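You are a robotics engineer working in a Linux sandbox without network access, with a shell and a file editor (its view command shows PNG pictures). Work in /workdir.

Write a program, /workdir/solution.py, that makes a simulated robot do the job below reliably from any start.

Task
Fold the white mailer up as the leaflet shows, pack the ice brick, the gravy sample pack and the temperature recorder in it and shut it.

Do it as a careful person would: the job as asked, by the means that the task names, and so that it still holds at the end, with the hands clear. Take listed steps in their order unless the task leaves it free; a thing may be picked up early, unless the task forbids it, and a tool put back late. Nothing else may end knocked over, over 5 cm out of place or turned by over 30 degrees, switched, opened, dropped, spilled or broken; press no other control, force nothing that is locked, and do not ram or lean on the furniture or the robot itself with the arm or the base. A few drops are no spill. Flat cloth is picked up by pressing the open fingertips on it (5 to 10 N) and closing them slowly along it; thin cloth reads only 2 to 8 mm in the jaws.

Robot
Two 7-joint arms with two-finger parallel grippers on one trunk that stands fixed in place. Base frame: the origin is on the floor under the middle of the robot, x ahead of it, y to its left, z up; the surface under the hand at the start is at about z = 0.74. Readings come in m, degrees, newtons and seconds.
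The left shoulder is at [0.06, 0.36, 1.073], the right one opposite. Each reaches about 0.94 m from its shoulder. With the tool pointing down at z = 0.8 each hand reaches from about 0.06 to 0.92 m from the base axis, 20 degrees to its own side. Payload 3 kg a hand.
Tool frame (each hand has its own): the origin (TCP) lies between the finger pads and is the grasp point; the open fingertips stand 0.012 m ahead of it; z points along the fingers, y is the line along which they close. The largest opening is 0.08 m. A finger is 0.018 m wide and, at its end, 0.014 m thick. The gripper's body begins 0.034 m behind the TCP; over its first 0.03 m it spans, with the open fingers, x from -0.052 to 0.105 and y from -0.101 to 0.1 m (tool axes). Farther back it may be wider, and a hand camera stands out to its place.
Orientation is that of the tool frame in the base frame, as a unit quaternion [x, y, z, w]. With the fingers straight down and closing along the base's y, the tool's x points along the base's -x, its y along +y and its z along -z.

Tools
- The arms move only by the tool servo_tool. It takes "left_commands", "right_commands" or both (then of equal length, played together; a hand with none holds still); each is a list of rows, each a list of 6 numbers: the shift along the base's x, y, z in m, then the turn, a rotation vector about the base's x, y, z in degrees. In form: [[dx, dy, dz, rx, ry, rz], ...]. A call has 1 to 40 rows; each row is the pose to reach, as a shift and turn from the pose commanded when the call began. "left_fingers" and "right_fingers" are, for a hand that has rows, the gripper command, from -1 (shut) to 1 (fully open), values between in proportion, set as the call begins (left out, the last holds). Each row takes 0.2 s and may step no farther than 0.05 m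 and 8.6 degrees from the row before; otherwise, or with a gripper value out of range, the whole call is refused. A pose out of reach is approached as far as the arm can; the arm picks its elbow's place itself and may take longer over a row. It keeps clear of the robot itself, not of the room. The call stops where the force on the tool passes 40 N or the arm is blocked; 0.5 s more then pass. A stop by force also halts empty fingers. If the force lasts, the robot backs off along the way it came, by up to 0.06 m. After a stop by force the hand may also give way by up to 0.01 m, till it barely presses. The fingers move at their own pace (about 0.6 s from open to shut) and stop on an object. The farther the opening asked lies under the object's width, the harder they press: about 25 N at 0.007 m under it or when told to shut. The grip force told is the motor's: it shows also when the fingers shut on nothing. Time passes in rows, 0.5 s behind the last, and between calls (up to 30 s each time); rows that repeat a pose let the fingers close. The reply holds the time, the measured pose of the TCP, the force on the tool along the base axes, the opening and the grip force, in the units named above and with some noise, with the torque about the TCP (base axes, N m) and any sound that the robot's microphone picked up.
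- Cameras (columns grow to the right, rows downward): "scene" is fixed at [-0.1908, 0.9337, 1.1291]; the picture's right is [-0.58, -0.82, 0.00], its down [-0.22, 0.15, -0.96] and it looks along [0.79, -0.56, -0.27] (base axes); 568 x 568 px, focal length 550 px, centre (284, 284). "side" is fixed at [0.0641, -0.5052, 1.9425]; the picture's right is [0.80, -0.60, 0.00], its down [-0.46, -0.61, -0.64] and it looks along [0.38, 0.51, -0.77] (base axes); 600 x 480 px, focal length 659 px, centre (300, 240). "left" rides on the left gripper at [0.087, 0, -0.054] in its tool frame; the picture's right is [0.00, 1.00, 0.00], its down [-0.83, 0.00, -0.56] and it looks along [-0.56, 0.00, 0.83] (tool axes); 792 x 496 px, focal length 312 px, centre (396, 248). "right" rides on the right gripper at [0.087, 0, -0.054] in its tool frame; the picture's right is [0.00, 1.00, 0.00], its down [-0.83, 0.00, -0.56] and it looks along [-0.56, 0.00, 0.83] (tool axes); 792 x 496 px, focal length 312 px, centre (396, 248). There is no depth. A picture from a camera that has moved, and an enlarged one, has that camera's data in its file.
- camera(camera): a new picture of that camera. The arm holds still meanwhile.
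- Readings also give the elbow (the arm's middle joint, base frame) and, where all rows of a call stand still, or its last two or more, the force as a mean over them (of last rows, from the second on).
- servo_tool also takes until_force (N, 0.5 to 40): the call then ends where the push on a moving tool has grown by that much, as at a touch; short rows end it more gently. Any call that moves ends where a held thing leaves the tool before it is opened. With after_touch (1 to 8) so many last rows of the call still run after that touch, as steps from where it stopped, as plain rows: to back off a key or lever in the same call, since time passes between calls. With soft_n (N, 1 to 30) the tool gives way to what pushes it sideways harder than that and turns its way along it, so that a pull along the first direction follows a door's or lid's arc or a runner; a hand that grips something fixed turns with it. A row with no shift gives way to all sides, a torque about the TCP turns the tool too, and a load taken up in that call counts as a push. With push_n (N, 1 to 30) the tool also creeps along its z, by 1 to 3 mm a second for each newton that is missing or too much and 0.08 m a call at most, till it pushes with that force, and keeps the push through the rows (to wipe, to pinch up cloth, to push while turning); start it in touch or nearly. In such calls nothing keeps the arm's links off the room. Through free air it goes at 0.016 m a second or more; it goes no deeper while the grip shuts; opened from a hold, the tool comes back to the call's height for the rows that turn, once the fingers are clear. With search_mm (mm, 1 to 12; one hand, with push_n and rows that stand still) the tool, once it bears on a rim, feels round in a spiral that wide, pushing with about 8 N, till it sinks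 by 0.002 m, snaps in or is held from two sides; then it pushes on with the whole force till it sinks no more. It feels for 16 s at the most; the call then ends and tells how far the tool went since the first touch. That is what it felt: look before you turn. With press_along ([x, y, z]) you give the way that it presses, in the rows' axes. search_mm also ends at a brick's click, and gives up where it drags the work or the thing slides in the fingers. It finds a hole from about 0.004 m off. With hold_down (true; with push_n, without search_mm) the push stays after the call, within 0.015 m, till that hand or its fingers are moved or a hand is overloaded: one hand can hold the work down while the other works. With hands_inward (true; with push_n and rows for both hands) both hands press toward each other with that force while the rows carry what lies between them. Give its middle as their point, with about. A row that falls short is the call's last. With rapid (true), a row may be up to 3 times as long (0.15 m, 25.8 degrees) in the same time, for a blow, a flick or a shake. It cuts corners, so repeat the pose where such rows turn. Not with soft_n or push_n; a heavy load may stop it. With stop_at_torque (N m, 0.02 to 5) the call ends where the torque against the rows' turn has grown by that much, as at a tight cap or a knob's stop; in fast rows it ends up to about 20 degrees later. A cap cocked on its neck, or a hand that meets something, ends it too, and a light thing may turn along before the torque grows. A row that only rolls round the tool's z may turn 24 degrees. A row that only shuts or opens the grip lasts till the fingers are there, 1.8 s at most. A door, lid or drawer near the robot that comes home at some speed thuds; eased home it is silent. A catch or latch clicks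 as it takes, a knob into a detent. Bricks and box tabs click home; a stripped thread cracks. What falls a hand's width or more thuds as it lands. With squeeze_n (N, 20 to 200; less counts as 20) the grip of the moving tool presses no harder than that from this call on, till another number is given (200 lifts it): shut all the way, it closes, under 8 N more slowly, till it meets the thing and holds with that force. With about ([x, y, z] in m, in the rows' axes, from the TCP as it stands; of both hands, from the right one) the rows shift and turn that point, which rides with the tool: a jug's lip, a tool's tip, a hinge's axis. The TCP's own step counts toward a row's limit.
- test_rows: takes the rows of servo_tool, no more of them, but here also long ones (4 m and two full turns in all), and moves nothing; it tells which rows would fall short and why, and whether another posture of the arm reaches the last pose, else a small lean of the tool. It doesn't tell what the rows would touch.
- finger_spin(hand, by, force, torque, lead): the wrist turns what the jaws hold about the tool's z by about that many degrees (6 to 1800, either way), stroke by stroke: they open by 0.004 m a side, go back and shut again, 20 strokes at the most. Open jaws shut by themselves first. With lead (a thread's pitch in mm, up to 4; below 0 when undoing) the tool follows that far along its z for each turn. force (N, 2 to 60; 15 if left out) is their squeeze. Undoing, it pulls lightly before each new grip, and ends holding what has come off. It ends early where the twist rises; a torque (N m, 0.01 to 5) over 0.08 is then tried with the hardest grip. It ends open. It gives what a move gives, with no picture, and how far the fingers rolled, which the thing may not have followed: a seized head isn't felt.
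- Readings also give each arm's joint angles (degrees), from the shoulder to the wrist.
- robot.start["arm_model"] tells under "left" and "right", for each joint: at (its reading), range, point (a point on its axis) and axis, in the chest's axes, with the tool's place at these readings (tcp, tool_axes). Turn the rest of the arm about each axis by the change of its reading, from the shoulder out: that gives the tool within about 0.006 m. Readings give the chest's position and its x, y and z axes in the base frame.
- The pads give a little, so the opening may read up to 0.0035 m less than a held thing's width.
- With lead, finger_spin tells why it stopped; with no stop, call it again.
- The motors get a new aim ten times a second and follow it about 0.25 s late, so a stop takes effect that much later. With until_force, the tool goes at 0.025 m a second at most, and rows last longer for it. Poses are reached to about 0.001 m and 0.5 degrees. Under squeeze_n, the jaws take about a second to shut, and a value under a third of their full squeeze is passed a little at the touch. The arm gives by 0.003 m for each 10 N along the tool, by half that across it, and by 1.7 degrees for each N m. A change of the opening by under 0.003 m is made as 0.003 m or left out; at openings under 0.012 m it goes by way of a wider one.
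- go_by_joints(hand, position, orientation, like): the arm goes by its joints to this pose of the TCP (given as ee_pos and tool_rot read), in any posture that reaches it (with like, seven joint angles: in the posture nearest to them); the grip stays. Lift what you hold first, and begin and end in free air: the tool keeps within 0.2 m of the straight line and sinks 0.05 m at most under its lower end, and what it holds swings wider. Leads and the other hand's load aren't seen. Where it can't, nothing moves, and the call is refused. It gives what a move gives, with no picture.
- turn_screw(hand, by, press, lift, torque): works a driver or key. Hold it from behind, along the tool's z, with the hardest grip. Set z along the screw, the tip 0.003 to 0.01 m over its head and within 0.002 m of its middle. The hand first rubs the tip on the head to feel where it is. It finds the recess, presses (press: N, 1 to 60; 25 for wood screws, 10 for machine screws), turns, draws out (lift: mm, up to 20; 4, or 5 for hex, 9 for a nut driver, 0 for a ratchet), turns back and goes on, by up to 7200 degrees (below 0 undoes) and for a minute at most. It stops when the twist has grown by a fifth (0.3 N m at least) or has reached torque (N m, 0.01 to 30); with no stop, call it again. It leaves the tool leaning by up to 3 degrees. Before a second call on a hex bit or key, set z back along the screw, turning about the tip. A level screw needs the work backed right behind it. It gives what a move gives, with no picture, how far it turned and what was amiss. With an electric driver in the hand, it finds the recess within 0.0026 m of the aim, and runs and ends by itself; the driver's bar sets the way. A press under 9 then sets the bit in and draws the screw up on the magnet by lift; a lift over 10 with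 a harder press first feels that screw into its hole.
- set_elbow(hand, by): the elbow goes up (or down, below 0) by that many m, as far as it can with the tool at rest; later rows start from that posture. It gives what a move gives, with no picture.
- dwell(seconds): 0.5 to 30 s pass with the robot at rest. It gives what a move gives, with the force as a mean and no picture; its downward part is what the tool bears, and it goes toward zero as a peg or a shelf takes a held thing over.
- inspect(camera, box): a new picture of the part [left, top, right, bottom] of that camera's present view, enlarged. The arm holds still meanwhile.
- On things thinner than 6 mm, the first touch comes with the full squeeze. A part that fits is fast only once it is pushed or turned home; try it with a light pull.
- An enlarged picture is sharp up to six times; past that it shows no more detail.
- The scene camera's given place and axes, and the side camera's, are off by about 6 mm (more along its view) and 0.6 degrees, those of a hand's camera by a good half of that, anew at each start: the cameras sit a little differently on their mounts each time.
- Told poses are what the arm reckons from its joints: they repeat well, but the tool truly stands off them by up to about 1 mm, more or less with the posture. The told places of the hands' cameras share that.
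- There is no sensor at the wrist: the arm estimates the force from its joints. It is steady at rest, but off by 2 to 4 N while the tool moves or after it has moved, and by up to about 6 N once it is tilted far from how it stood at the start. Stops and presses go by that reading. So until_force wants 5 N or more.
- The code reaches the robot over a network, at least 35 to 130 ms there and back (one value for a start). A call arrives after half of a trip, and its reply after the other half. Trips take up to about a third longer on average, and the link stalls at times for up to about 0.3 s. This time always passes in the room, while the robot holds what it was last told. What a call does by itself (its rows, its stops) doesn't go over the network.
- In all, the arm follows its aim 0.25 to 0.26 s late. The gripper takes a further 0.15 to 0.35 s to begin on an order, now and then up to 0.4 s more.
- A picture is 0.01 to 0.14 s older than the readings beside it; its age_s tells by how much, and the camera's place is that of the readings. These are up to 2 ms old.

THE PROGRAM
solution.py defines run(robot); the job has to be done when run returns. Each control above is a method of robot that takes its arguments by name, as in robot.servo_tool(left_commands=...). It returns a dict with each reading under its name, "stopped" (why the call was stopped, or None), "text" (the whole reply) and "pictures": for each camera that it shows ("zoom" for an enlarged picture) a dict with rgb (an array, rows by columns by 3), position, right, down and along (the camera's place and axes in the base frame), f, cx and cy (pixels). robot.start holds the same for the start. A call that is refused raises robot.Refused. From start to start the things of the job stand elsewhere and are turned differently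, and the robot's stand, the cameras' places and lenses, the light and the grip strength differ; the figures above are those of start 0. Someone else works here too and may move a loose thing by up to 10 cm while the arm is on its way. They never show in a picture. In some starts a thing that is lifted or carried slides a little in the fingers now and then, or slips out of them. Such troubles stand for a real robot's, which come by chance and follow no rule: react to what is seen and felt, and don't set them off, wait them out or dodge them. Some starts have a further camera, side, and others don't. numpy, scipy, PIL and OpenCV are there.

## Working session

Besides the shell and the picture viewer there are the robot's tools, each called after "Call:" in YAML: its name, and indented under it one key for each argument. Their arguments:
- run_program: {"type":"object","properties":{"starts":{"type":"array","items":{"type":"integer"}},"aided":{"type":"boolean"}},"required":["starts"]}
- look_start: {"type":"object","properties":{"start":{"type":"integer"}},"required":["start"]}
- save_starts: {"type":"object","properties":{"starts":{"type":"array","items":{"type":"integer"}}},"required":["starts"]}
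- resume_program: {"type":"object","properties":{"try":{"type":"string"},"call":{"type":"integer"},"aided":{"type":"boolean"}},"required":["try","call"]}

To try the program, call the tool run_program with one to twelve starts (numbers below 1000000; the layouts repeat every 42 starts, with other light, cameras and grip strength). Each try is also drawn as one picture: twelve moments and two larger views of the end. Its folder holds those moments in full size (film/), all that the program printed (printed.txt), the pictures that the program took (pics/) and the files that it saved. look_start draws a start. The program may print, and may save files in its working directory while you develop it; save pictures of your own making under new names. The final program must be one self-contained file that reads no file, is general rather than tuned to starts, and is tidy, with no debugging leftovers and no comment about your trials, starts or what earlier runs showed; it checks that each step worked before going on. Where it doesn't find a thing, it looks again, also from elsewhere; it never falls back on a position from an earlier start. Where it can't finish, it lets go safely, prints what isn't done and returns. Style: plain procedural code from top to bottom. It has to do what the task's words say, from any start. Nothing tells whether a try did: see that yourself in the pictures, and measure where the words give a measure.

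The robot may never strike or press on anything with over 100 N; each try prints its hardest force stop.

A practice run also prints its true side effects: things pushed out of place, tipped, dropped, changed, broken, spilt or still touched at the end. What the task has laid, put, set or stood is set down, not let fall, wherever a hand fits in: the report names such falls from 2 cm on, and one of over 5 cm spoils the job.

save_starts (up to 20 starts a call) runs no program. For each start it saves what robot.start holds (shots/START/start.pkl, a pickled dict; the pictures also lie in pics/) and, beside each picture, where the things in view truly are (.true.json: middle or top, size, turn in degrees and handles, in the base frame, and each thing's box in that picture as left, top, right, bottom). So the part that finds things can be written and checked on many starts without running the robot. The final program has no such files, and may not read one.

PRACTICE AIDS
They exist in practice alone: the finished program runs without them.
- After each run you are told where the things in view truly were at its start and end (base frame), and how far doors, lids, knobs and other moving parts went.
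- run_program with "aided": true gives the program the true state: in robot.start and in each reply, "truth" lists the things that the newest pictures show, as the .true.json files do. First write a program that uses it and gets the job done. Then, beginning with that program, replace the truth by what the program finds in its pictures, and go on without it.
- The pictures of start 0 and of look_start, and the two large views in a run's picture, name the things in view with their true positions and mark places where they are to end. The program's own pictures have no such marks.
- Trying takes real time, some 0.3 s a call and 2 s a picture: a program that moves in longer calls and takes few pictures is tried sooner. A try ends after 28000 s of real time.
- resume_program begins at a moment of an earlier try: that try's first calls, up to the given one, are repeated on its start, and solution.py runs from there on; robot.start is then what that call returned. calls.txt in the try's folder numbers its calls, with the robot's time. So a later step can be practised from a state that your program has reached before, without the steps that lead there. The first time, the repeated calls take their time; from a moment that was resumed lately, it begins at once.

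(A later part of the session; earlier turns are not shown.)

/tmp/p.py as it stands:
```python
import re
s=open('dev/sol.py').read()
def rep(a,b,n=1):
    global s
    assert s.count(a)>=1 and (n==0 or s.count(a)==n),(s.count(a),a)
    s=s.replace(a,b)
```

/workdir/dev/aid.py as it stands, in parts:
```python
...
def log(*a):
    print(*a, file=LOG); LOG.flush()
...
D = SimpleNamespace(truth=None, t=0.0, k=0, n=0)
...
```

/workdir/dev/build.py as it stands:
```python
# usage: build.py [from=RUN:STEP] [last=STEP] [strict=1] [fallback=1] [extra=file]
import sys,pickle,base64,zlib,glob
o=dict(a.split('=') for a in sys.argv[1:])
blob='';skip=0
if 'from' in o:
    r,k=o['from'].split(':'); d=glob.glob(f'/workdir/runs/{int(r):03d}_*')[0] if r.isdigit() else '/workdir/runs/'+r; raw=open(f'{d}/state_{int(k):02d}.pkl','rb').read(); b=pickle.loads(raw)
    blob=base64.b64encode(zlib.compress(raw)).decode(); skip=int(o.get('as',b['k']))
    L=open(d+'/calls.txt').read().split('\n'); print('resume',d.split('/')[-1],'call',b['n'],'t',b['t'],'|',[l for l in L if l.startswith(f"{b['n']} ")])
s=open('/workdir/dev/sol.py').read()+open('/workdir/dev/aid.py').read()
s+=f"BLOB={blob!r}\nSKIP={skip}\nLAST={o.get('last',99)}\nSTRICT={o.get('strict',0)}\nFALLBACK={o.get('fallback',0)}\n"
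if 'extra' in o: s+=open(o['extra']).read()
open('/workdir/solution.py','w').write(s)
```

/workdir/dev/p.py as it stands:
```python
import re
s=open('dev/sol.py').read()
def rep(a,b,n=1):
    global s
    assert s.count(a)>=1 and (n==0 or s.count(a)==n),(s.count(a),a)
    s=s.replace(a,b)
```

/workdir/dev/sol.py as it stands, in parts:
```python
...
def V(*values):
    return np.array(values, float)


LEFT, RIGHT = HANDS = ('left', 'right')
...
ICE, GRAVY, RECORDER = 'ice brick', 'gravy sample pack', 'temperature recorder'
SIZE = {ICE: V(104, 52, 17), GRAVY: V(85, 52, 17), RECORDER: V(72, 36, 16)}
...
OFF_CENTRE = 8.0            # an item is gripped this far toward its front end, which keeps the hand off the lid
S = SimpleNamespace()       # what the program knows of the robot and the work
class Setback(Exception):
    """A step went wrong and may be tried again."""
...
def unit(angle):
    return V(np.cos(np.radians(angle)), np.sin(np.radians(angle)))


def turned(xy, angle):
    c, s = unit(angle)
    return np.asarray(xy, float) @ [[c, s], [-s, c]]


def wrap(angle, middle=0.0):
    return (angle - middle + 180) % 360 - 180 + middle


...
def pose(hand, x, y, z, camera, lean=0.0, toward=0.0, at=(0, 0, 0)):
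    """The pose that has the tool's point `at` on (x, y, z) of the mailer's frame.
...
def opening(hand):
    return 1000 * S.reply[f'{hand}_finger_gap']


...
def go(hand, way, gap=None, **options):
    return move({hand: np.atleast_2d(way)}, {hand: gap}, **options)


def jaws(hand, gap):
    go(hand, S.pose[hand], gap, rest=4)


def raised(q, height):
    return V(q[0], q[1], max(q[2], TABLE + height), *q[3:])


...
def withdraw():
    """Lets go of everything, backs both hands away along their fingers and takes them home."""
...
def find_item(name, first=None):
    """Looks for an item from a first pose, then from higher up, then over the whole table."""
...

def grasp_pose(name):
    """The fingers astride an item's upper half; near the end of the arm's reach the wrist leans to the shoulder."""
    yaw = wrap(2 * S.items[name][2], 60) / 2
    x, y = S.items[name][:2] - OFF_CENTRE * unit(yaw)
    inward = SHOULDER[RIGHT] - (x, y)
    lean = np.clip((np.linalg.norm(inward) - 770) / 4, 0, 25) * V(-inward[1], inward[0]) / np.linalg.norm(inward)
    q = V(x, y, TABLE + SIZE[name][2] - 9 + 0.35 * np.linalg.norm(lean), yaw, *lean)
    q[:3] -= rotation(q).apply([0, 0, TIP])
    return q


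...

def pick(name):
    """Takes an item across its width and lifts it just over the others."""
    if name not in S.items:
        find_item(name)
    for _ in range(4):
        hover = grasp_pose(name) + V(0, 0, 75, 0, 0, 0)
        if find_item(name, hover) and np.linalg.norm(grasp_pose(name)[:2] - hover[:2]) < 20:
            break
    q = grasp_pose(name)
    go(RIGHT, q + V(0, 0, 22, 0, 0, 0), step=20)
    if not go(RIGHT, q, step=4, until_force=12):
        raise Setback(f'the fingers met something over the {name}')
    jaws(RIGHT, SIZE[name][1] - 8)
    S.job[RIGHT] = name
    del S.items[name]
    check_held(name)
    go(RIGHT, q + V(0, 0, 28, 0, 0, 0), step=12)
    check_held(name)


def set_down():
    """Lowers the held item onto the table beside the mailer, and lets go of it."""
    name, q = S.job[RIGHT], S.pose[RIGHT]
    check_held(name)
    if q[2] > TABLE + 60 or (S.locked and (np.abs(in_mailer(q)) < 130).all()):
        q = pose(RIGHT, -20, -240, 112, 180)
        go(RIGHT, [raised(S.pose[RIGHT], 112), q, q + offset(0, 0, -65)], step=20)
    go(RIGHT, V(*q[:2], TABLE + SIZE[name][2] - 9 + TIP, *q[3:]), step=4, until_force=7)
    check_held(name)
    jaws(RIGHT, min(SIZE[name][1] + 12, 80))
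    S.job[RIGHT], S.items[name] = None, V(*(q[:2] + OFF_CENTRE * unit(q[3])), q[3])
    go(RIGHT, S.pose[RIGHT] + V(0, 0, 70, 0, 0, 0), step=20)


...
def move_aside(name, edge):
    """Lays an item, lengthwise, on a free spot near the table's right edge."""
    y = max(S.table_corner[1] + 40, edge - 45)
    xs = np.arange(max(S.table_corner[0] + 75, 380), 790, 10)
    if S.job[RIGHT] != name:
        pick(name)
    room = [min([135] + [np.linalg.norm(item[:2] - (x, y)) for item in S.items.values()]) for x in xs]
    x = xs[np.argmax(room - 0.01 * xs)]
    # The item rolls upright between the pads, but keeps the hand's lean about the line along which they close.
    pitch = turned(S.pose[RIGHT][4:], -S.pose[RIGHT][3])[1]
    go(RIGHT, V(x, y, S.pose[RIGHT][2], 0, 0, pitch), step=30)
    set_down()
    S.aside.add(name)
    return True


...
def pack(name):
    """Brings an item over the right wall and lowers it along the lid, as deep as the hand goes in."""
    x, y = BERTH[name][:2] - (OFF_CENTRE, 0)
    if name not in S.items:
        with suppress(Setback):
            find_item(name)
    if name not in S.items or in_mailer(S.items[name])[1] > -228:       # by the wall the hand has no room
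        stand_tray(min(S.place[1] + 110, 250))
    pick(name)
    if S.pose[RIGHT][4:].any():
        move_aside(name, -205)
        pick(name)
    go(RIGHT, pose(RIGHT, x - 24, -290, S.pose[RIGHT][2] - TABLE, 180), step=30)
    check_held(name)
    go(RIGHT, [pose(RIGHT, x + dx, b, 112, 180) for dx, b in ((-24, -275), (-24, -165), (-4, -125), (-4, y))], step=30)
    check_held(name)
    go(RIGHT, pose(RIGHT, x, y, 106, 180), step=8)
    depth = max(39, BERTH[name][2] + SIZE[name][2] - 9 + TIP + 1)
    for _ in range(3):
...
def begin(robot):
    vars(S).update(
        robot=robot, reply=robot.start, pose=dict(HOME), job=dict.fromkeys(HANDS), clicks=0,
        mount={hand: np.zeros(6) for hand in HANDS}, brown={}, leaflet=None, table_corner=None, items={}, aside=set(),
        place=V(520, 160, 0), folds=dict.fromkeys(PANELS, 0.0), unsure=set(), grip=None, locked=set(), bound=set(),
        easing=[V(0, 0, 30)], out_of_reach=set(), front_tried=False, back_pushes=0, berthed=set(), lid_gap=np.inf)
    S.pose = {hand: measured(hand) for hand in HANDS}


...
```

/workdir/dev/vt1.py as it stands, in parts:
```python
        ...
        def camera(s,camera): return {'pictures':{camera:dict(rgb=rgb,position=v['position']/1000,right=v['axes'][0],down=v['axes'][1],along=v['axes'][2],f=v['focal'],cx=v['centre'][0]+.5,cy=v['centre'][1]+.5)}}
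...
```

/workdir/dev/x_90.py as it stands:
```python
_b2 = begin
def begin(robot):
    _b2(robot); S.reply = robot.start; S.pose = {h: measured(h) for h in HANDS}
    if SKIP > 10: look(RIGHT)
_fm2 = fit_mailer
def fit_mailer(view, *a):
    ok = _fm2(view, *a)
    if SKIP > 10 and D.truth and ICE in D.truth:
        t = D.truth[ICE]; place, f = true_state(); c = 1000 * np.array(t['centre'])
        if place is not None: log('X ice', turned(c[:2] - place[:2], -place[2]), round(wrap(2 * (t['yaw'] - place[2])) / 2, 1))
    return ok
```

View /tmp/m90.png

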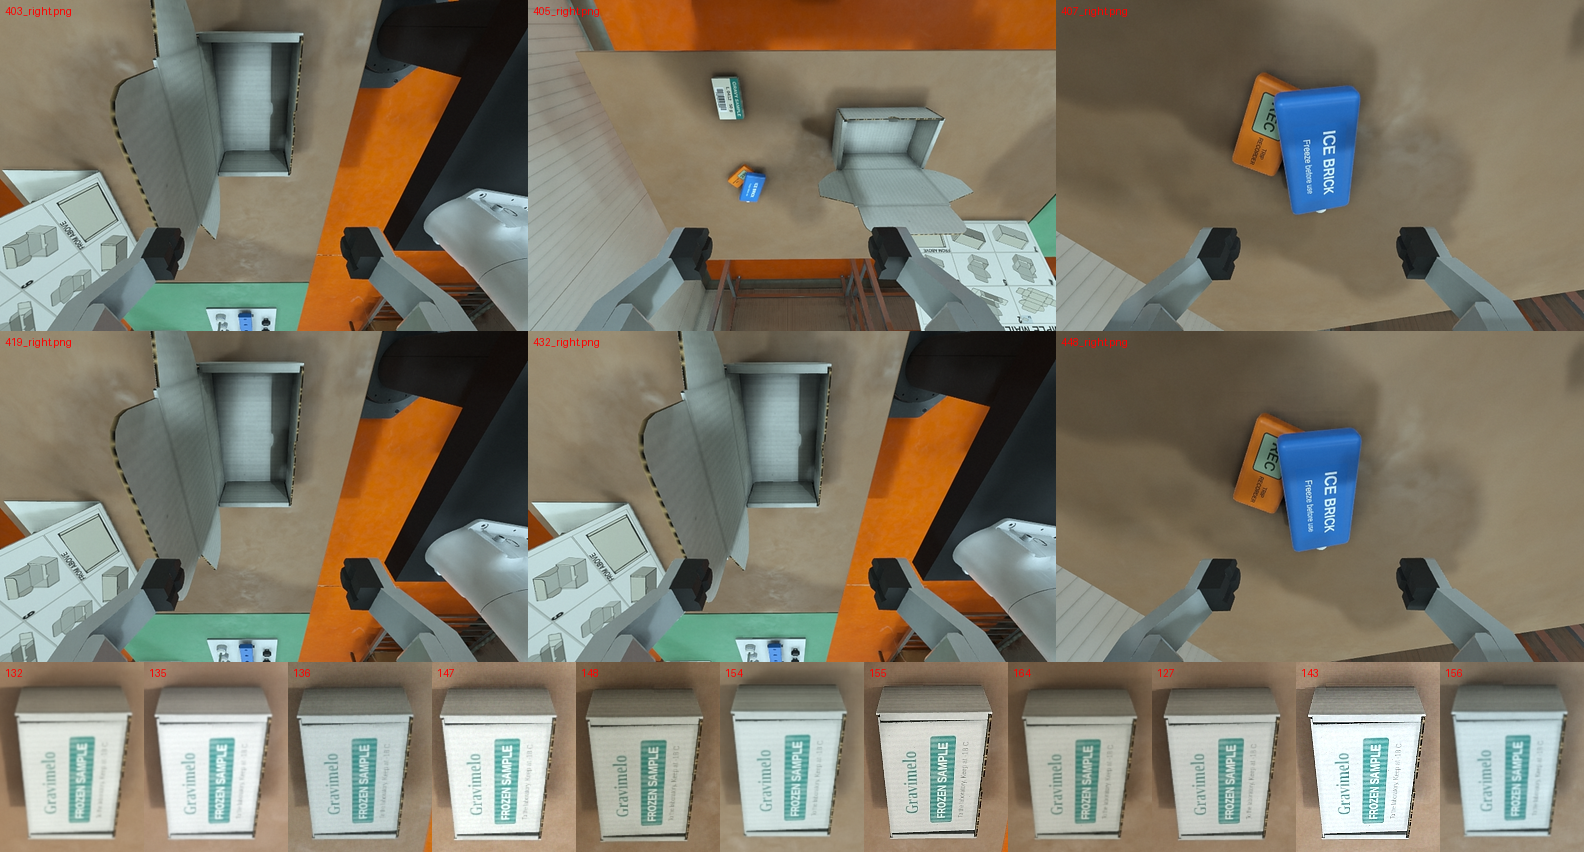

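```bash
cd /workdir; python3 - <<'E'
exec(open('/workdir/dev/p.py').read())
rep('''def grasp_pose(name):
''','''def grasp_pose(name, along=-OFF_CENTRE):
''')
rep('''S.items[name][:2] - OFF_CENTRE * unit(yaw)''','''S.items[name][:2] + along * unit(yaw)''')
rep('''def pick(name):
    """Takes an item across its width and lifts it just over the others."""
    if name not in S.items:
        find_item(name)
    for _ in range(4):
        hover = grasp_pose(name) + V(0, 0, 75, 0, 0, 0)
        if find_item(name, hover) and np.linalg.norm(grasp_pose(name)[:2] - hover[:2]) < 20:
            break
    q = grasp_pose(name)
    go(RIGHT, q + V(0, 0, 22, 0, 0, 0), step=20)
    if not go(RIGHT, q, step=4, until_force=12):
        raise Setback(f'the fingers met something over the {name}')
    jaws(RIGHT, SIZE[name][1] - 8)
    S.job[RIGHT] = name
''','''def hover_over(name):
    """Looks at an item from right over it, following it if it has moved."""
    if name not in S.items:
        find_item(name)
    for _ in range(4):
        hover = grasp_pose(name) + V(0, 0, 75, 0, 0, 0)
        if find_item(name, hover) and np.linalg.norm(grasp_pose(name)[:2] - hover[:2]) < 20:
            break


def pick(name):
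    """Takes an item across its width, by an end if a finger keeps meeting something, and lifts it just over the others."""
    end = SIZE[name][0] / 2 - 14
    for along in (-OFF_CENTRE, -OFF_CENTRE, end, -end):
        hover_over(name)
        q = grasp_pose(name, along)
        go(RIGHT, q + V(0, 0, 22, 0, 0, 0), step=20)
        if go(RIGHT, q, step=4, until_force=12):
            break
        print(f'The fingers met something over the {name}.')
    else:
        raise Setback(f'there is no room to take the {name}')
    jaws(RIGHT, SIZE[name][1] - 8)
    S.job[RIGHT], S.held_at = name, along
''')
rep('''V(*(q[:2] + OFF_CENTRE * unit(q[3])), q[3])''','''V(*(q[:2] - S.held_at * unit(q[3])), q[3])''')
rep('''    x = xs[np.argmax(room - 0.01 * xs)]
''','''    x = xs[np.argmax(room - 0.01 * xs)] + OFF_CENTRE + S.held_at
''')
rep('''    if S.pose[RIGHT][4:].any():
        move_aside''','''    if S.pose[RIGHT][4:].any() or S.held_at != -OFF_CENTRE:
        move_aside''')
rep('''front_tried=False, back_pushes=0, berthed=set(), lid_gap=np.inf)''','''front_tried=False, back_pushes=0, held_at=0.0, berthed=set(),
        lid_gap=np.inf)''')
open('/workdir/dev/sol.py','w').write(s)
E
cat dev/x_90.py > dev/x_pile.py; cat >> dev/x_pile.py <<'E'
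def tr(tag):
    go(RIGHT, raised(S.pose[RIGHT], 200)); S.robot.camera(camera='scene'); a = dict(D.truth); S.robot.camera(camera=RIGHT); a.update(D.truth)
    log('X', tag, *[f"{n[0]}{1000 * np.array(a[n]['centre'])} y{a[n]['yaw']} t{a[n]['tilt']}" for n in SIZE if n in a])
def drop(name, on, dx, dy, dyaw, z):
    hover_over(on); base = S.items[on].copy(); base[2] = wrap(2 * base[2]) / 2
    pick(name); yaw = base[2] + dyaw
    c = base[:2] + turned((dx, dy), base[2]) - OFF_CENTRE * unit(yaw)
    q = V(*c, S.pose[RIGHT][2], yaw, 0, 0); go(RIGHT, q, step=25); go(RIGHT, q - V(0, 0, z, 0, 0, 0), step=5)
    jaws(RIGHT, SIZE[name][1] + 6); S.job[RIGHT] = None; go(RIGHT, q + V(0, 0, 70, 0, 0, 0))
    tr('staged ' + name)
    try:
        pick(name); log('X held at', S.held_at)
        move_aside(name, -205); tr('aside')
    except Setback as e:
        log('X FAIL', e); withdraw()
def run(robot):
    try:
        begin(robot); S.items = {ICE: V(709, -251, 0), GRAVY: V(407, -250, 0), RECORDER: V(557, -250, 0)}
        drop(ICE, RECORDER, 4, 44, 27, 0)
        drop(GRAVY, RECORDER, 20, 40, -10, 0)
        drop(RECORDER, GRAVY, 10, 22, 60, 0)
        drop(GRAVY, ICE, -30, 72, 0, 25)
    except Exception: log(traceback.format_exc())
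E
python3 dev/build.py from=101_start90:2 extra=dev/x_pile.py
```

```text
resume 101_start90 call 62 t 124.5 | ['62 124.5 s camera']
```

Call:
resume_program:
  try: "101_start90"
  call: 62
  aided: true

```text
start 90: the program ran to its end; ended at 505 s after 195 calls; force stops 1, the hardest at 40 N; side effects: gravy sample is still touched; picture: runs/107_start90/film.png
truly, at the start (base frame, m): white mailer middle [0.548, 0.261, 0.741], turned -130.0 degrees; ice brick middle [0.489, -0.002, 0.748], turned 37.0 degrees; white mailer inside top [0.551, 0.258, 0.743], turned -130.0 degrees; gravy sample pack middle [0.466, -0.153, 0.748], turned 33.0 degrees; temperature recorder middle [0.707, -0.08, 0.748], turned 12.0 degrees; white mailer left front ear middle [0.556, 0.413, 0.741], turned to -0.0 degrees (shut 90.0, open 0.0); white mailer left outer wall middle [0.633, 0.363, 0.741], turned to -0.0 degrees (shut 90.0, open 0.0); white mailer front wall middle [0.476, 0.321, 0.741], turned to 0.0 degrees (shut 90.0, open 0.0); white mailer left wall top middle [0.658, 0.391, 0.741], turned to 0.0 degrees (shut 90.0, open 0.0); white mailer right inner wall middle [0.413, 0.102, 0.741], turned to 0.0 degrees (shut 90.0, open 0.0); white mailer right lid wing middle [0.617, 0.055, 0.741], turned to 0.0 degrees (shut 90.0, open 0.0); white mailer right back ear middle [0.54, 0.109, 0.741], turned to 0.0 degrees (shut 90.0, open 0.0); white mailer left inner wall middle [0.682, 0.42, 0.741], turned to 0.0 degrees (shut 90.0, open 0.0); white mailer left back ear middle [0.696, 0.294, 0.741], turned to 0.0 degrees (shut 90.0, open 0.0); white mailer right wall top middle [0.437, 0.13, 0.741], turned to 0.0 degrees (shut 90.0, open 0.0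); white mailer back wall middle [0.619, 0.201, 0.741], turned to -0.0 degrees (shut 90.0, open 0.0)
truly, at the end (base frame, m): white mailer middle [0.549, 0.263, 0.742], turned -130.0 degrees; ice brick middle [0.56, -0.193, 0.748], turned 4.0 degrees; white mailer inside top [0.552, 0.261, 0.743], turned -130.0 degrees; gravy sample pack middle [0.577, -0.211, 0.765], turned -9.0 degrees; temperature recorder middle [0.557, -0.252, 0.748], turned 1.0 degrees; white mailer left front ear middle [0.557, 0.416, 0.742], turned to 0.0 degrees (shut 90.0, open 0.0); white mailer front wall middle [0.478, 0.324, 0.742], turned to 0.2 degrees (shut 90.0, open 0.0); white mailer right lid wing middle [0.617, 0.057, 0.742], turned to 0.0 degrees (shut 90.0, open 0.0); white mailer left outer wall middle [0.635, 0.365, 0.742], turned to 0.0 degrees (shut 90.0, open 0.0); white mailer left wall top middle [0.659, 0.394, 0.742], turned to -0.0 degrees (shut 90.0, open 0.0); white mailer right front ear middle [0.4, 0.231, 0.742], turned to 0.0 degrees (shut 90.0, open 0.0); white mailer right back ear middle [0.541, 0.111, 0.742], turned to 0.0 degrees (shut 90.0, open 0.0); white mailer left inner wall middle [0.684, 0.422, 0.742], turned to -0.0 degrees (shut 90.0, open 0.0); white mailer right inner wall middle [0.414, 0.105, 0.742], turned to -0.0 degrees (shut 90.0, open 0.0); white mailer right outer wall middle [0.463, 0.162, 0.742], turned to 0.0 degrees (shut 90.0, open 0.0); white mailer left back ear middle [0.698, 0.296, 0.742], turned to 0.0 degrees (shut 90.0, open 0.0)
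truly, parts that move: white mailer left front ear turns from 90 (shut) to 0 (open) degrees: -0 at the start, -0 to -0 on the way, 0 at the end; white mailer left outer wall turns from 90 (shut) to 0 (open) degrees: -0 at the start, -0 to -0 on the way, 0 at the end; white mailer front wall turns from 90 (shut) to 0 (open) degrees: 0 at the start, 0 to 0.2 on the way, 0.2 at the end; white mailer left wall top turns from 90 (shut) to 0 (open) degrees: 0 at the start, 0 to 0 on the way, -0 at the end; white mailer right inner wall turns from 90 (shut) to 0 (open) degrees: 0 at the start, 0 to 0 on the way, -0 at the end; white mailer right lid wing turns from 90 (shut) to 0 (open) degrees: 0 at the start, 0 to 0 on the way, 0 at the end; white mailer right back ear turns from 90 (shut) to 0 (open) degrees: 0 at the start, 0 to 0 on the way, 0 at the end; white mailer left inner wall turns from 90 (shut) to 0 (open) degrees: 0 at the start, 0 to 0 on the way, -0 at the end
The fingers met something over the ice brick.
The fingers met something over the ice brick.
The fingers met something over the ice brick.
The fingers met something over the ice brick.
The fingers met something over the gravy sample pack.
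The fingers met something over the gravy sample pack.
The fingers met something over the gravy sample pack.
The fingers met something over the gravy sample pack.
```

```bash
cd /workdir; grep "^X\|^I\|STOP\|Trace\|Error\|Setback" runs/107_start90/log.txt | cut -c1-170
```

```text
I temperature recorder [ 556.6 -250.4  180.2] err[-0.4 -0.4  0.2]
I ice brick [ 707.  -250.5    0.1] err[-2.   0.5  0.1]
X staged ice brick i[ 559. -194.  748.] y4.0 t0 g[ 407. -250.  748.] y0.0 t0 t[ 557. -252.  748.] y1.0 t0
I ice brick [ 557.  -194.5    4.7] err[-2.  -0.5  0.7]
I ice brick [ 557.5 -194.3    4. ] err[-1.5 -0.3  0. ]
 #83 154s servo pick:857<drop:1803 r6 m[297.4 -346.1 27.5] F[0.5 0.2 0. ] g80.0/0 j[10,29,7,132,-10,20,22] STOP stopped in row 6 (right hand): the force on the tool chang
I ice brick [ 557.2 -194.5    4. ] err[-1.8 -0.5 -0. ]
 #87 159s servo pick:857<drop:1803 r6 m[296.2 -347.2 27.7] F[2.6 -1.8 1.6] g80.0/0 j[10,29,7,132,-10,20,22] STOP stopped in row 6 (right hand): the force on the tool chan
I ice brick [ 557.5 -194.5    3.9] err[-1.5 -0.5 -0.1]
 #91 164s servo pick:857<drop:1803 r6 m[328.7 -314.5 27.7] F[0.2 0.2 -0.3] g80.0/0 j[10,34,7,123,-10,24,21] STOP stopped in row 6 (right hand): the force on the tool chan
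I ice brick [ 557.  -194.5    3.9] err[-2.  -0.5 -0.1]
 #95 169s servo pick:857<drop:1803 r6 m[274.1 -368. 28. ] F[0.9 -1.6 1.7] g80.0/0 j[11,26,7,138,-10,17,22] STOP stopped in row 6 (right hand): the force on the tool chang
X FAIL there is no room to take the ice brick
WITHDRAW Setback('there is no room to take the ice brick')
I temperature recorder [ 557.8 -252.     1.1] err[-0.2  0.   0.1]
I gravy sample pack [ 407.5 -250.2    0.3] err[ 0.5 -0.2  0.3]
X staged gravy sample pack i[ 559. -194.  748.] y4.0 t0 g[ 577. -212.  765.] y-9.0 t0 t[ 558. -252.  748.] y1.0 t0
I gravy sample pack [ 583.9 -213.3  173.6] err[ 6.9 -1.3  2.6]
I gravy sample pack None true[ 577. -212.   -9.] boxNone
I gravy sample pack None true[ 577. -212.   -9.] boxNone
I gravy sample pack [ 584.  -213.5  173.5] err[ 7.  -1.5  2.5]
I gravy sample pack None true[ 577. -212.   -9.] boxNone
I gravy sample pack None true[ 577. -212.   -9.] boxNone
I gravy sample pack [ 583.9 -213.6  173.5] err[ 6.9 -1.6  2.5]
I gravy sample pack None true[ 577. -212.   -9.] boxNone
I gravy sample pack None true[ 577. -212.   -9.] boxNone
I gravy sample pack [ 583.4 -213.6  172.4] err[ 6.4 -1.6  1.4]
I gravy sample pack None true[ 577. -212.   -9.] boxNone
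I gravy sample pack None true[ 577. -212.   -9.] boxNone
I gravy sample pack [ 584.1 -213.4  173.4] err[ 7.1 -1.4  2.4]
 #146 263s servo pick:857<drop:1803 r6 m[328.2 -342.2 28.7] F[1.2 -1.1 3.1] g80.0/0 j[-22,38,34,125,-44,30,52] STOP stopped in row 6 (right hand): the force on the tool c
I gravy sample pack None true[ 577. -211.   -9.] boxNone
I gravy sample pack None true[ 577. -211.   -9.] boxNone
I gravy sample pack [ 584.3 -212.9  173.7] err[ 7.3 -1.9  2.7]
I gravy sample pack None true[ 577. -211.   -9.] boxNone
I gravy sample pack None true[ 577. -211.   -9.] boxNone
I gravy sample pack [ 584.6 -213.   173.7] err[ 7.6 -2.   2.7]
I gravy sample pack None true[ 577. -211.   -9.] boxNone
I gravy sample pack None true[ 577. -211.   -9.] boxNone
I gravy sample pack [ 584.5 -213.2  173.7] err[ 7.5 -2.2  2.7]
I gravy sample pack None true[ 577. -211.   -9.] boxNone
I gravy sample pack None true[ 577. -211.   -9.] boxNone
I gravy sample pack [ 584.6 -213.   173.7] err[ 7.6 -2.   2.7]
 #172 320s servo pick:857<drop:1803 r6 m[328.7 -343.6 29.8] F[2.4 -1.3 2.5] g80.0/0 j[-118,-42,137,124,54,34,-14] STOP stopped in row 6 (right hand): the force on the too
I gravy sample pack None true[ 577. -211.   -9.] boxNone
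I gravy sample pack None true[ 577. -211.   -9.] boxNone
I gravy sample pack [ 584.6 -212.4  173.7] err[ 7.6 -1.4  2.7]
I gravy sample pack None true[ 577. -211.   -9.] boxNone
I gravy sample pack None true[ 577. -211.   -9.] boxNone
I gravy sample pack [ 585.1 -212.5  173.8] err[ 8.1 -1.5  2.8]
I gravy sample pack None true[ 577. -211.   -9.] boxNone
I gravy sample pack None true[ 577. -211.   -9.] boxNone
I gravy sample pack [ 584.6 -212.5  173.7] err[ 7.6 -1.5  2.7]
I gravy sample pack None true[ 577. -211.   -9.] boxNone
I gravy sample pack None true[ 577. -211.   -9.] boxNone
I gravy sample pack [ 584.4 -212.2  173.9] err[ 7.4 -1.2  2.9]
 #198 379s servo pick:857<drop:1803 r6 m[357.3 -321.3 29.7] F[-0.2 -1. 1.6] g80.0/0 j[-120,-47,136,117,55,39,-14] STOP stopped in row 5 (right hand): the force on the too
I gravy sample pack None true[ 578. -211.   -9.] boxNone
I gravy sample pack None true[ 578. -211.   -9.] boxNone
I gravy sample pack [ 584.7 -212.1  173.8] err[ 6.7 -1.1  2.8]
I gravy sample pack None true[ 578. -211.   -9.] boxNone
I gravy sample pack None true[ 578. -211.   -9.] boxNone
I gravy sample pack [ 584.3 -212.8  173.8] err[ 6.3 -1.8  2.8]
I gravy sample pack None true[ 578. -211.   -9.] boxNone
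I gravy sample pack None true[ 578. -211.   -9.] boxNone
I gravy sample pack [ 585.2 -212.8  173.7] err[ 7.2 -1.8  2.7]
I gravy sample pack None true[ 578. -211.   -9.] boxNone
I gravy sample pack None true[ 578. -211.   -9.] boxNone
I gravy sample pack [ 584.1 -212.6  173.6] err[ 6.1 -1.6  2.6]
 #224 435s servo pick:857<drop:1803 r6 m[309.8 -353.8 29.4] F[-0.4 -1.1 1.6] g80.0/0 j[-112,-43,134,127,59,35,-16] STOP stopped in row 6 (right hand): the force on the to
X FAIL there is no room to take the gravy sample pack
WITHDRAW Setback('there is no room to take the gravy sample pack')
I gravy sample pack None true[ 578. -211.   -9.] boxNone
I gravy sample pack None true[ 578. -211.   -9.] boxNone
I gravy sample pack [ 584.5 -212.1  174. ] err[ 6.5 -1.1  3. ]
I gravy sample pack None true[ 578. -211.   -9.] boxNone
I gravy sample pack None true[ 578. -211.   -9.] boxNone
I gravy sample pack [ 584.8 -212.5  173.9] err[ 6.8 -1.5  2.9]
I gravy sample pack None true[ 578. -211.   -9.] boxNone
I gravy sample pack None true[ 578. -211.   -9.] boxNone
I gravy sample pack [ 584.7 -212.1  173.8] err[ 6.7 -1.1  2.8]
I gravy sample pack None true[ 578. -211.   -9.] boxNone
I gravy sample pack None true[ 578. -211.   -9.] boxNone
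I gravy sample pack [ 584.7 -212.4  173.8] err[ 6.7 -1.4  2.8]
I temperature recorder [ 557.1 -252.9   -1.1] err[ 0.1 -0.9 -2.1]
 #257 505s servo pick:856<drop:1797 r3 m[332.6 -390.9 45.8] F[2.1 -0.5 2.1] g80.0/0 j[-32,33,38,133,-45,28,45] STOP stopped in row 3 (right hand): the force on the tool p
Traceback (most recent call last):
<run_path>.Setback: stopped in row 3 (right hand): the force on the tool passed its limit at 40 N (the readings are from after the stop); the commanded pose is now the me
```

```bash
cd /workdir; cp dev/sol_106.py dev/sol.py; python3 - <<'E'
exec(open('/workdir/dev/p.py').read())
rep('''def pick(name):
    """Takes an item across its width and lifts it just over the others."""
    if name not in S.items:
        find_item(name)
    for _ in range(4):
        hover = grasp_pose(name) + V(0, 0, 75, 0, 0, 0)
        if find_item(name, hover) and np.linalg.norm(grasp_pose(name)[:2] - hover[:2]) < 20:
            break
    q = grasp_pose(name)
    go(RIGHT, q + V(0, 0, 22, 0, 0, 0), step=20)
    if not go(RIGHT, q, step=4, until_force=12):
        raise Setback(f'the fingers met something over the {name}')
''','''def hover_over(name):
    """Looks at an item from right over it, following it if it has moved."""
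    if name not in S.items:
        find_item(name)
    for _ in range(4):
        hover = grasp_pose(name) + V(0, 0, 75, 0, 0, 0)
        if find_item(name, hover) and np.linalg.norm(grasp_pose(name)[:2] - hover[:2]) < 20:
            break


def pick(name):
    """Takes an item across its width and lifts it just over the others."""
    for gap in [80] + [SIZE[name][1] + 9] * 5:
        hover_over(name)
        q = grasp_pose(name)
        go(RIGHT, q + V(0, 0, 22, 0, 0, 0), gap, step=20)
        if go(RIGHT, q, step=4, until_force=12):
            break
        print(f'The fingers met something over the {name}.')
        if gap < 80:        # a finger that stands on a neighbour drags it away as the jaws open
            go(RIGHT, S.pose[RIGHT] + V(0, 0, -3, 0, 0, 0), step=1.5, rest=1)
            jaws(RIGHT, 80)
    else:
        raise Setback(f'there is no room to take the {name}')
''')
open('/workdir/dev/sol.py','w').write(s)
t=open('/workdir/dev/x_pile.py').read()
t=t.replace("pick(name); log('X held at', S.held_at)","pick(name); log('X held', opening(RIGHT))")
a=t.index("        drop(ICE, RECORDER, 4, 44"); b=t.index("    except Exception: log")
t=t[:a]+"""        drop(ICE, RECORDER, 4, 34, 27, 4)
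        drop(GRAVY, RECORDER, 5, 50, 0, 26)
        drop(RECORDER, ICE, 10, 36, 15, 4)
"""+t[b:]
t=t.replace("log('X FAIL', e); withdraw()","log('X FAIL', e); withdraw(); raise")
open('/workdir/dev/x_pile.py','w').write(t)
E
python3 dev/build.py from=101_start90:2 extra=dev/x_pile.py
```

```text
resume 101_start90 call 62 t 124.5 | ['62 124.5 s camera']
```

Call:
resume_program:
  try: "101_start90"
  call: 62
  aided: true

```text
start 90: the program ran to its end; ended at 344 s after 156 calls; force stops 0; side effects: none; picture: runs/108_start90/film.png
truly, at the start (base frame, m): white mailer middle [0.548, 0.261, 0.741], turned -130.0 degrees; ice brick middle [0.489, -0.002, 0.748], turned 37.0 degrees; white mailer inside top [0.551, 0.258, 0.743], turned -130.0 degrees; gravy sample pack middle [0.466, -0.153, 0.748], turned 33.0 degrees; temperature recorder middle [0.707, -0.08, 0.748], turned 12.0 degrees; white mailer left front ear middle [0.556, 0.413, 0.741], turned to -0.0 degrees (shut 90.0, open 0.0); white mailer left outer wall middle [0.633, 0.363, 0.741], turned to -0.0 degrees (shut 90.0, open 0.0); white mailer front wall middle [0.476, 0.321, 0.741], turned to 0.0 degrees (shut 90.0, open 0.0); white mailer left wall top middle [0.658, 0.391, 0.741], turned to 0.0 degrees (shut 90.0, open 0.0); white mailer right inner wall middle [0.413, 0.102, 0.741], turned to 0.0 degrees (shut 90.0, open 0.0); white mailer right lid wing middle [0.617, 0.055, 0.741], turned to 0.0 degrees (shut 90.0, open 0.0); white mailer right back ear middle [0.54, 0.109, 0.741], turned to 0.0 degrees (shut 90.0, open 0.0); white mailer left inner wall middle [0.682, 0.42, 0.741], turned to 0.0 degrees (shut 90.0, open 0.0); white mailer left back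 ear middle [0.696, 0.294, 0.741], turned to 0.0 degrees (shut 90.0, open 0.0); white mailer right wall top middle [0.437, 0.13, 0.741], turned to 0.0 degrees (shut 90.0, open 0.0); white mailer back wall middle [0.619, 0.201, 0.741], turned to -0.0 degrees (shut 90.0, open 0.0)
truly, at the end (base frame, m): white mailer middle [0.549, 0.263, 0.742], turned -130.0 degrees; ice brick middle [0.71, -0.256, 0.748], turned 0.0 degrees; white mailer inside top [0.552, 0.261, 0.743], turned -130.0 degrees; gravy sample pack middle [0.407, -0.25, 0.748], turned 0.0 degrees; temperature recorder middle [0.557, -0.25, 0.748], turned 0.0 degrees; white mailer left front ear middle [0.557, 0.416, 0.742], turned to 0.0 degrees (shut 90.0, open 0.0); white mailer front wall middle [0.478, 0.324, 0.742], turned to 0.2 degrees (shut 90.0, open 0.0); white mailer left outer wall middle [0.635, 0.365, 0.742], turned to 0.0 degrees (shut 90.0, open 0.0); white mailer left wall top middle [0.659, 0.394, 0.742], turned to -0.0 degrees (shut 90.0, open 0.0); white mailer right front ear middle [0.4, 0.231, 0.742], turned to 0.0 degrees (shut 90.0, open 0.0); white mailer left inner wall middle [0.684, 0.422, 0.742], turned to -0.0 degrees (shut 90.0, open 0.0); white mailer right lid wing middle [0.617, 0.057, 0.742], turned to 0.0 degrees (shut 90.0, open 0.0); white mailer right outer wall middle [0.463, 0.162, 0.742], turned to 0.0 degrees (shut 90.0, open 0.0); white mailer left back ear middle [0.698, 0.296, 0.742], turned to 0.0 degrees (shut 90.0, open 0.0); white mailer back wall middle [0.62, 0.203, 0.741], turned to 0.0 degrees (shut 90.0, open 0.0); white mailer right back ear middle [0.541, 0.111, 0.742], turned to 0.0 degrees (shut 90.0, open 0.0)
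truly, parts that move: white mailer left front ear turns from 90 (shut) to 0 (open) degrees: -0 at the start, -0 to -0 on the way, 0 at the end; white mailer left outer wall turns from 90 (shut) to 0 (open) degrees: -0 at the start, -0 to -0 on the way, 0 at the end; white mailer front wall turns from 90 (shut) to 0 (open) degrees: 0 at the start, 0 to 0.2 on the way, 0.2 at the end; white mailer left wall top turns from 90 (shut) to 0 (open) degrees: 0 at the start, 0 to 0 on the way, -0 at the end; white mailer right inner wall turns from 90 (shut) to 0 (open) degrees: 0 at the start, 0 to 0 on the way, -0 at the end; white mailer right lid wing turns from 90 (shut) to 0 (open) degrees: 0 at the start, 0 to 0 on the way, 0 at the end; white mailer right back ear turns from 90 (shut) to 0 (open) degrees: 0 at the start, 0 to 0 on the way, 0 at the end; white mailer left inner wall turns from 90 (shut) to 0 (open) degrees: 0 at the start, 0 to 0 on the way, -0 at the end
The fingers met something over the ice brick.
The fingers met something over the ice brick.
The fingers met something over the ice brick.
The fingers met something over the ice brick.
The fingers met something over the gravy sample pack.
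The fingers met something over the gravy sample pack.
The fingers met something over the gravy sample pack.
The fingers met something over the gravy sample pack.
The fingers met something over the gravy sample pack.
The fingers met something over the temperature recorder.
The fingers met something over the temperature recorder.
The fingers met something over the temperature recorder.
```

```bash
cd /workdir; grep "^X\|^I\|STOP\|Trace\|Error\|Setback\|pick:86[0-9]" runs/108_start90/log.txt | sed 's/ j\[[^]]*\]//; s/STOP.*force on the tool/STOP/' | cut -c1-135 | head -70
```

```text
I temperature recorder [ 556.5 -250.4    0.2] err[-0.5 -0.4  0.2]
I ice brick [ 707.1 -250.5  180. ] err[-1.9  0.5 -0. ]
 #69 136s servo pick:864<drop:1798 r5 m[446.7 -293.2 21. ] F[0.9 -1.7 0.3] g51.5/39
 #70 137s servo pick:868<drop:1798 r3 m[446.5 -293. 48.9] F[1.8 -0.8 -2.2] g51.5/38
X staged ice brick i[ 556. -196.  748.] y-1.0 t0 g[ 407. -250.  748.] y0.0 t0 t[ 557. -250.  748.] y0.0 t0
I ice brick [ 554.5 -196.3  179.2] err[-1.5 -0.3  0.2]
I ice brick [ 554.4 -196.1  178.7] err[-1.6 -0.1 -0.3]
 #83 154s servo pick:856<drop:1804 r6 m[295.3 -349.1 27.6] F[0.6 0.3 -0.1] g80.0/0 STOP changed by as much as was asked; the commanded 
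I ice brick [ 554.5 -196.2  178.7] err[-1.5 -0.2 -0.3]
 #87 159s servo pick:856<drop:1804 r6 m[294.4 -350.3 27.7] F[1.7 -2.4 1.8] g61.2/0 STOP changed by as much as was asked; the commanded 
 #88 160s servo pick:860<drop:1804 r3 m[294.4 -350.2 27.5] F[0.3 -2.3 6.7] g61.2/0
 #89 162s servo pick:861<drop:1804 r5 m[294.2 -350.2 27.5] F[1.8 -1.7 0.5] g80.0/0
I ice brick [ 554.5 -196.3  178.7] err[-1.5 -0.3 -0.3]
 #93 167s servo pick:856<drop:1804 r6 m[294.8 -349.6 27.8] F[1.8 -0.1 3. ] g61.0/0 STOP changed by as much as was asked; the commanded 
 #94 168s servo pick:860<drop:1804 r3 m[294.7 -349.5 27.5] F[0. 0. 9.] g61.0/0
 #95 170s servo pick:861<drop:1804 r5 m[294.5 -349.4 27.5] F[1.7 -0.6 0.4] g80.0/0
I ice brick [ 554.8 -196.2  178.6] err[-1.2 -0.2 -0.4]
 #99 175s servo pick:856<drop:1804 r6 m[295.1 -349.1 27.7] F[2.3 -0.3 0.8] g61.0/0 STOP changed by as much as was asked; the commanded 
 #100 176s servo pick:860<drop:1804 r3 m[295.1 -349. 27.4] F[0.7 -0.8 6.2] g61.0/0
 #101 179s servo pick:861<drop:1804 r5 m[295.1 -349. 27.4] F[2.3 -0.7 -1.1] g80.0/0
I ice brick [ 554.7 -196.   178.6] err[-1.3 -0.  -0.4]
 #106 186s servo pick:864<drop:1804 r5 m[293.9 -349.6 20.5] F[1.3 -0.7 0.4] g51.5/39
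 #107 187s servo pick:868<drop:1804 r3 m[293.9 -349.8 48.2] F[0.9 -0.5 -3. ] g51.5/39
X held 51.5
X aside i[ 709. -250.  748.] y0.0 t0 g[ 407. -250.  748.] y0.0 t0 t[ 559. -259.  748.] y2.0 t0
I temperature recorder [ 559.2 -259.1    1.8] err[ 0.2 -0.1 -0.2]
I gravy sample pack [ 408.3 -249.8    0.7] err[1.3 0.2 0.7]
 #121 206s servo pick:864<drop:1798 r5 m[217.7 -485.6 20.1] F[2.8 -1.2 1.8] g51.3/39
 #122 207s servo pick:868<drop:1798 r3 m[217.7 -485.7 48.5] F[1.5 -2.2 -2.4] g51.3/38
X staged gravy sample pack i[ 709. -250.  748.] y0.0 t0 g[ 562. -209.  748.] y1.0 t0 t[ 560. -262.  748.] y2.0 t0
I gravy sample pack [ 562.7 -209.5    2.6] err[ 0.7 -0.5  1.6]
I gravy sample pack [ 562.  -209.     1.2] err[-0.   0.   0.2]
 #135 228s servo pick:856<drop:1804 r6 m[309.2 -354.6 27.6] F[2.1 -1.4 -2.5] g80.0/0 STOP changed by as much as was asked; the commande
I gravy sample pack [ 562.1 -209.2    1.2] err[ 0.1 -0.2  0.2]
 #139 234s servo pick:856<drop:1804 r6 m[309.2 -354.6 27.7] F[0.7 -1.6 0.9] g61.0/0 STOP changed by as much as was asked; the commanded
 #140 235s servo pick:860<drop:1804 r3 m[308.2 -355.2 27.7] F[-0.4 -2.5 7. ] g61.0/0
 #141 237s servo pick:861<drop:1804 r5 m[307.9 -355.2 27.7] F[2.2 -1.6 0.3] g80.0/0
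I gravy sample pack [ 561.8 -209.1    1.1] err[-0.2 -0.1  0.1]
 #145 242s servo pick:856<drop:1804 r6 m[308.5 -355.3 27.7] F[0.6 -0.9 0.5] g61.0/0 STOP changed by as much as was asked; the commanded
 #146 243s servo pick:860<drop:1804 r3 m[307.9 -355.2 27.4] F[1.9 -1.1 5.7] g61.0/0
 #147 245s servo pick:861<drop:1804 r5 m[307.5 -355.2 27.4] F[1. -1.2 1.2] g80.0/0
I gravy sample pack [ 562.1 -208.9    1.1] err[0.1 0.1 0.1]
 #151 250s servo pick:856<drop:1804 r6 m[308.6 -354.2 27.6] F[0.7 -1.1 0.8] g61.0/0 STOP changed by as much as was asked; the commanded
 #152 252s servo pick:860<drop:1804 r3 m[308.8 -354.8 27.4] F[0.9 -1. 6.5] g61.0/0
 #153 254s servo pick:861<drop:1804 r5 m[308.7 -354.9 27.3] F[1.7 -1.4 0. ] g80.0/0
I gravy sample pack [ 561.8 -209.     1.1] err[-0.2  0.   0.1]
 #157 259s servo pick:856<drop:1804 r6 m[308.4 -356.4 27.9] F[0.9 0.1 1.5] g61.0/0 STOP changed by as much as was asked; the commanded 
 #158 260s servo pick:860<drop:1804 r3 m[308.4 -356.1 27.7] F[-0.8 -0.4 7.6] g61.0/0
 #159 263s servo pick:861<drop:1804 r5 m[308.4 -356.2 27.7] F[1. -0.1 0.4] g80.0/0
I gravy sample pack [ 561.8 -209.1    1.2] err[-0.2 -0.1  0.2]
 #164 270s servo pick:864<drop:1804 r5 m[308.7 -354.3 20. ] F[1.3 -2.1 1.2] g51.1/38
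 #165 271s servo pick:868<drop:1804 r3 m[308.4 -355. 48.2] F[0.9 -2.3 -1.8] g51.1/39
X held 51.1
X aside i[ 709. -250.  748.] y0.0 t0 g[ 407. -250.  748.] y0.0 t0 t[ 562. -274.  748.] y4.0 t0
I ice brick [ 707.2 -249.8  180. ] err[-1.8  0.2  0. ]
I temperature recorder [ 561.6 -274.2    4.4] err[-0.4 -0.2  0.4]
 #179 291s servo pick:864<drop:1798 r5 m[350.8 -404.5 19.1] F[0.3 -1.4 1.7] g35.2/39
 #180 292s servo pick:868<drop:1798 r3 m[350.9 -404.8 47.4] F[1.3 0. -1.1] g35.2/38
X staged temperature recorder i[ 709. -250.  748.] y0.0 t0 g[ 407. -250.  748.] y0.0 t0 t[ 712. -192.  748.] y-5.0 t0
I temperature recorder [ 712.4 -192.2  175.9] err[ 0.4 -0.2  0.9]
I temperature recorder [ 712.4 -192.4  175.5] err[ 0.4 -0.4  0.5]
 #193 310s servo pick:856<drop:1804 r6 m[413.2 -243.2 28.4] F[0.8 -2. 2.1] g80.0/0 STOP changed by as much as was asked; the commanded 
I temperature recorder [ 712.3 -192.3  175.5] err[ 0.3 -0.3  0.5]
 #197 315s servo pick:856<drop:1804 r6 m[412.2 -244.9 28.8] F[2.4 -1.6 0.7] g45.0/0 STOP changed by as much as was asked; the commanded
 #198 316s servo pick:860<drop:1804 r3 m[411.4 -244.7 28.5] F[1.2 -0.5 5.6] g45.0/0
 #199 318s servo pick:861<drop:1804 r5 m[411.1 -244.6 28.5] F[2.6 0.3 -0.1] g80.0/0
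I temperature recorder [ 712.4 -192.1  175.5] err[ 0.4 -0.1  0.5]
 #203 323s servo pick:856<drop:1804 r6 m[412.3 -243.5 28.2] F[2.5 -1.3 0.7] g45.0/0 STOP changed by as much as was asked; the commanded
 #204 324s servo pick:860<drop:1804 r3 m[412.2 -244. 28.2] F[1.2 -2.1 4.1] g45.0/0
 #205 327s servo pick:861<drop:1804 r5 m[411.9 -244. 28.3] F[2.2 -2.7 -2.6] g80.0/0
```

```bash
cd /workdir; python3 - <<'E'
exec(open('/workdir/dev/p.py').read())
rep('''q + V(0, 0, 22, 0, 0, 0), gap, step=20)''','''q + V(0, 0, 32, 0, 0, 0), gap, step=20)''')
open('/workdir/dev/sol.py','w').write(s)
t=open('/workdir/dev/x_pile.py').read()
a=t.index("        drop(ICE, RECORDER, 4, 34"); b=t.index("    except Exception: log")
t=t[:a]+"""        drop(ICE, RECORDER, 8, 34, 35, 10)
        drop(GRAVY, RECORDER, 2, 28, 35, 10)
"""+t[b:]
open('/workdir/dev/x_pile.py','w').write(t)
E
python3 dev/build.py from=101_start90:2 extra=dev/x_pile.py
```

```text
resume 101_start90 call 62 t 124.5 | ['62 124.5 s camera']
```

Call:
resume_program:
  try: "101_start90"
  call: 62
  aided: true

```text
start 90: the program ran to its end; ended at 212 s after 58 calls; force stops 0; side effects: none; picture: runs/109_start90/film.png
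truly, at the start (base frame, m): white mailer middle [0.548, 0.261, 0.741], turned -130.0 degrees; ice brick middle [0.489, -0.002, 0.748], turned 37.0 degrees; white mailer inside top [0.551, 0.258, 0.743], turned -130.0 degrees; gravy sample pack middle [0.466, -0.153, 0.748], turned 33.0 degrees; temperature recorder middle [0.707, -0.08, 0.748], turned 12.0 degrees; white mailer left front ear middle [0.556, 0.413, 0.741], turned to -0.0 degrees (shut 90.0, open 0.0); white mailer left outer wall middle [0.633, 0.363, 0.741], turned to -0.0 degrees (shut 90.0, open 0.0); white mailer front wall middle [0.476, 0.321, 0.741], turned to 0.0 degrees (shut 90.0, open 0.0); white mailer left wall top middle [0.658, 0.391, 0.741], turned to 0.0 degrees (shut 90.0, open 0.0); white mailer right inner wall middle [0.413, 0.102, 0.741], turned to 0.0 degrees (shut 90.0, open 0.0); white mailer right lid wing middle [0.617, 0.055, 0.741], turned to 0.0 degrees (shut 90.0, open 0.0); white mailer right back ear middle [0.54, 0.109, 0.741], turned to 0.0 degrees (shut 90.0, open 0.0); white mailer left inner wall middle [0.682, 0.42, 0.741], turned to 0.0 degrees (shut 90.0, open 0.0); white mailer left back ear middle [0.696, 0.294, 0.741], turned to 0.0 degrees (shut 90.0, open 0.0); white mailer right wall top middle [0.437, 0.13, 0.741], turned to 0.0 degrees (shut 90.0, open 0.0); white mailer back wall middle [0.619, 0.201, 0.741], turned to -0.0 degrees (shut 90.0, open 0.0)
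truly, at the end (base frame, m): white mailer middle [0.549, 0.263, 0.742], turned -130.0 degrees; ice brick middle [0.57, -0.206, 0.758], turned 30.0 degrees; white mailer inside top [0.552, 0.261, 0.743], turned -130.0 degrees; gravy sample pack middle [0.407, -0.25, 0.748], turned 0.0 degrees; temperature recorder middle [0.564, -0.257, 0.748], turned 4.0 degrees; white mailer left front ear middle [0.557, 0.416, 0.742], turned to 0.0 degrees (shut 90.0, open 0.0); white mailer front wall middle [0.478, 0.324, 0.742], turned to 0.2 degrees (shut 90.0, open 0.0); white mailer left outer wall middle [0.635, 0.365, 0.742], turned to 0.0 degrees (shut 90.0, open 0.0); white mailer left wall top middle [0.659, 0.394, 0.742], turned to -0.0 degrees (shut 90.0, open 0.0); white mailer right front ear middle [0.4, 0.231, 0.742], turned to 0.0 degrees (shut 90.0, open 0.0); white mailer left inner wall middle [0.684, 0.422, 0.742], turned to -0.0 degrees (shut 90.0, open 0.0); white mailer right outer wall middle [0.463, 0.162, 0.742], turned to 0.0 degrees (shut 90.0, open 0.0); white mailer left back ear middle [0.698, 0.296, 0.742], turned to 0.0 degrees (shut 90.0, open 0.0); white mailer back wall middle [0.62, 0.203, 0.741], turned to 0.0 degrees (shut 90.0, open 0.0); white mailer right wall top middle [0.438, 0.133, 0.742], turned to -0.0 degrees (shut 90.0, open 0.0); white mailer right back ear middle [0.541, 0.111, 0.742], turned to 0.0 degrees (shut 90.0, open 0.0)
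truly, parts that move: white mailer left front ear turns from 90 (shut) to 0 (open) degrees: -0 at the start, -0 to -0 on the way, 0 at the end; white mailer left outer wall turns from 90 (shut) to 0 (open) degrees: -0 at the start, -0 to -0 on the way, 0 at the end; white mailer front wall turns from 90 (shut) to 0 (open) degrees: 0 at the start, 0 to 0.2 on the way, 0.2 at the end; white mailer left wall top turns from 90 (shut) to 0 (open) degrees: 0 at the start, 0 to 0 on the way, -0 at the end; white mailer right inner wall turns from 90 (shut) to 0 (open) degrees: 0 at the start, 0 to 0 on the way, -0 at the end; white mailer right lid wing turns from 90 (shut) to 0 (open) degrees: 0 at the start, 0 to 0 on the way, 0 at the end; white mailer right back ear turns from 90 (shut) to 0 (open) degrees: 0 at the start, 0 to 0 on the way, 0 at the end; white mailer left inner wall turns from 90 (shut) to 0 (open) degrees: 0 at the start, 0 to 0 on the way, -0 at the end
The fingers met something over the ice brick.
The fingers met something over the ice brick.
The fingers met something over the ice brick.
The fingers met something over the ice brick.
The fingers met something over the ice brick.
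The fingers met something over the ice brick.
```

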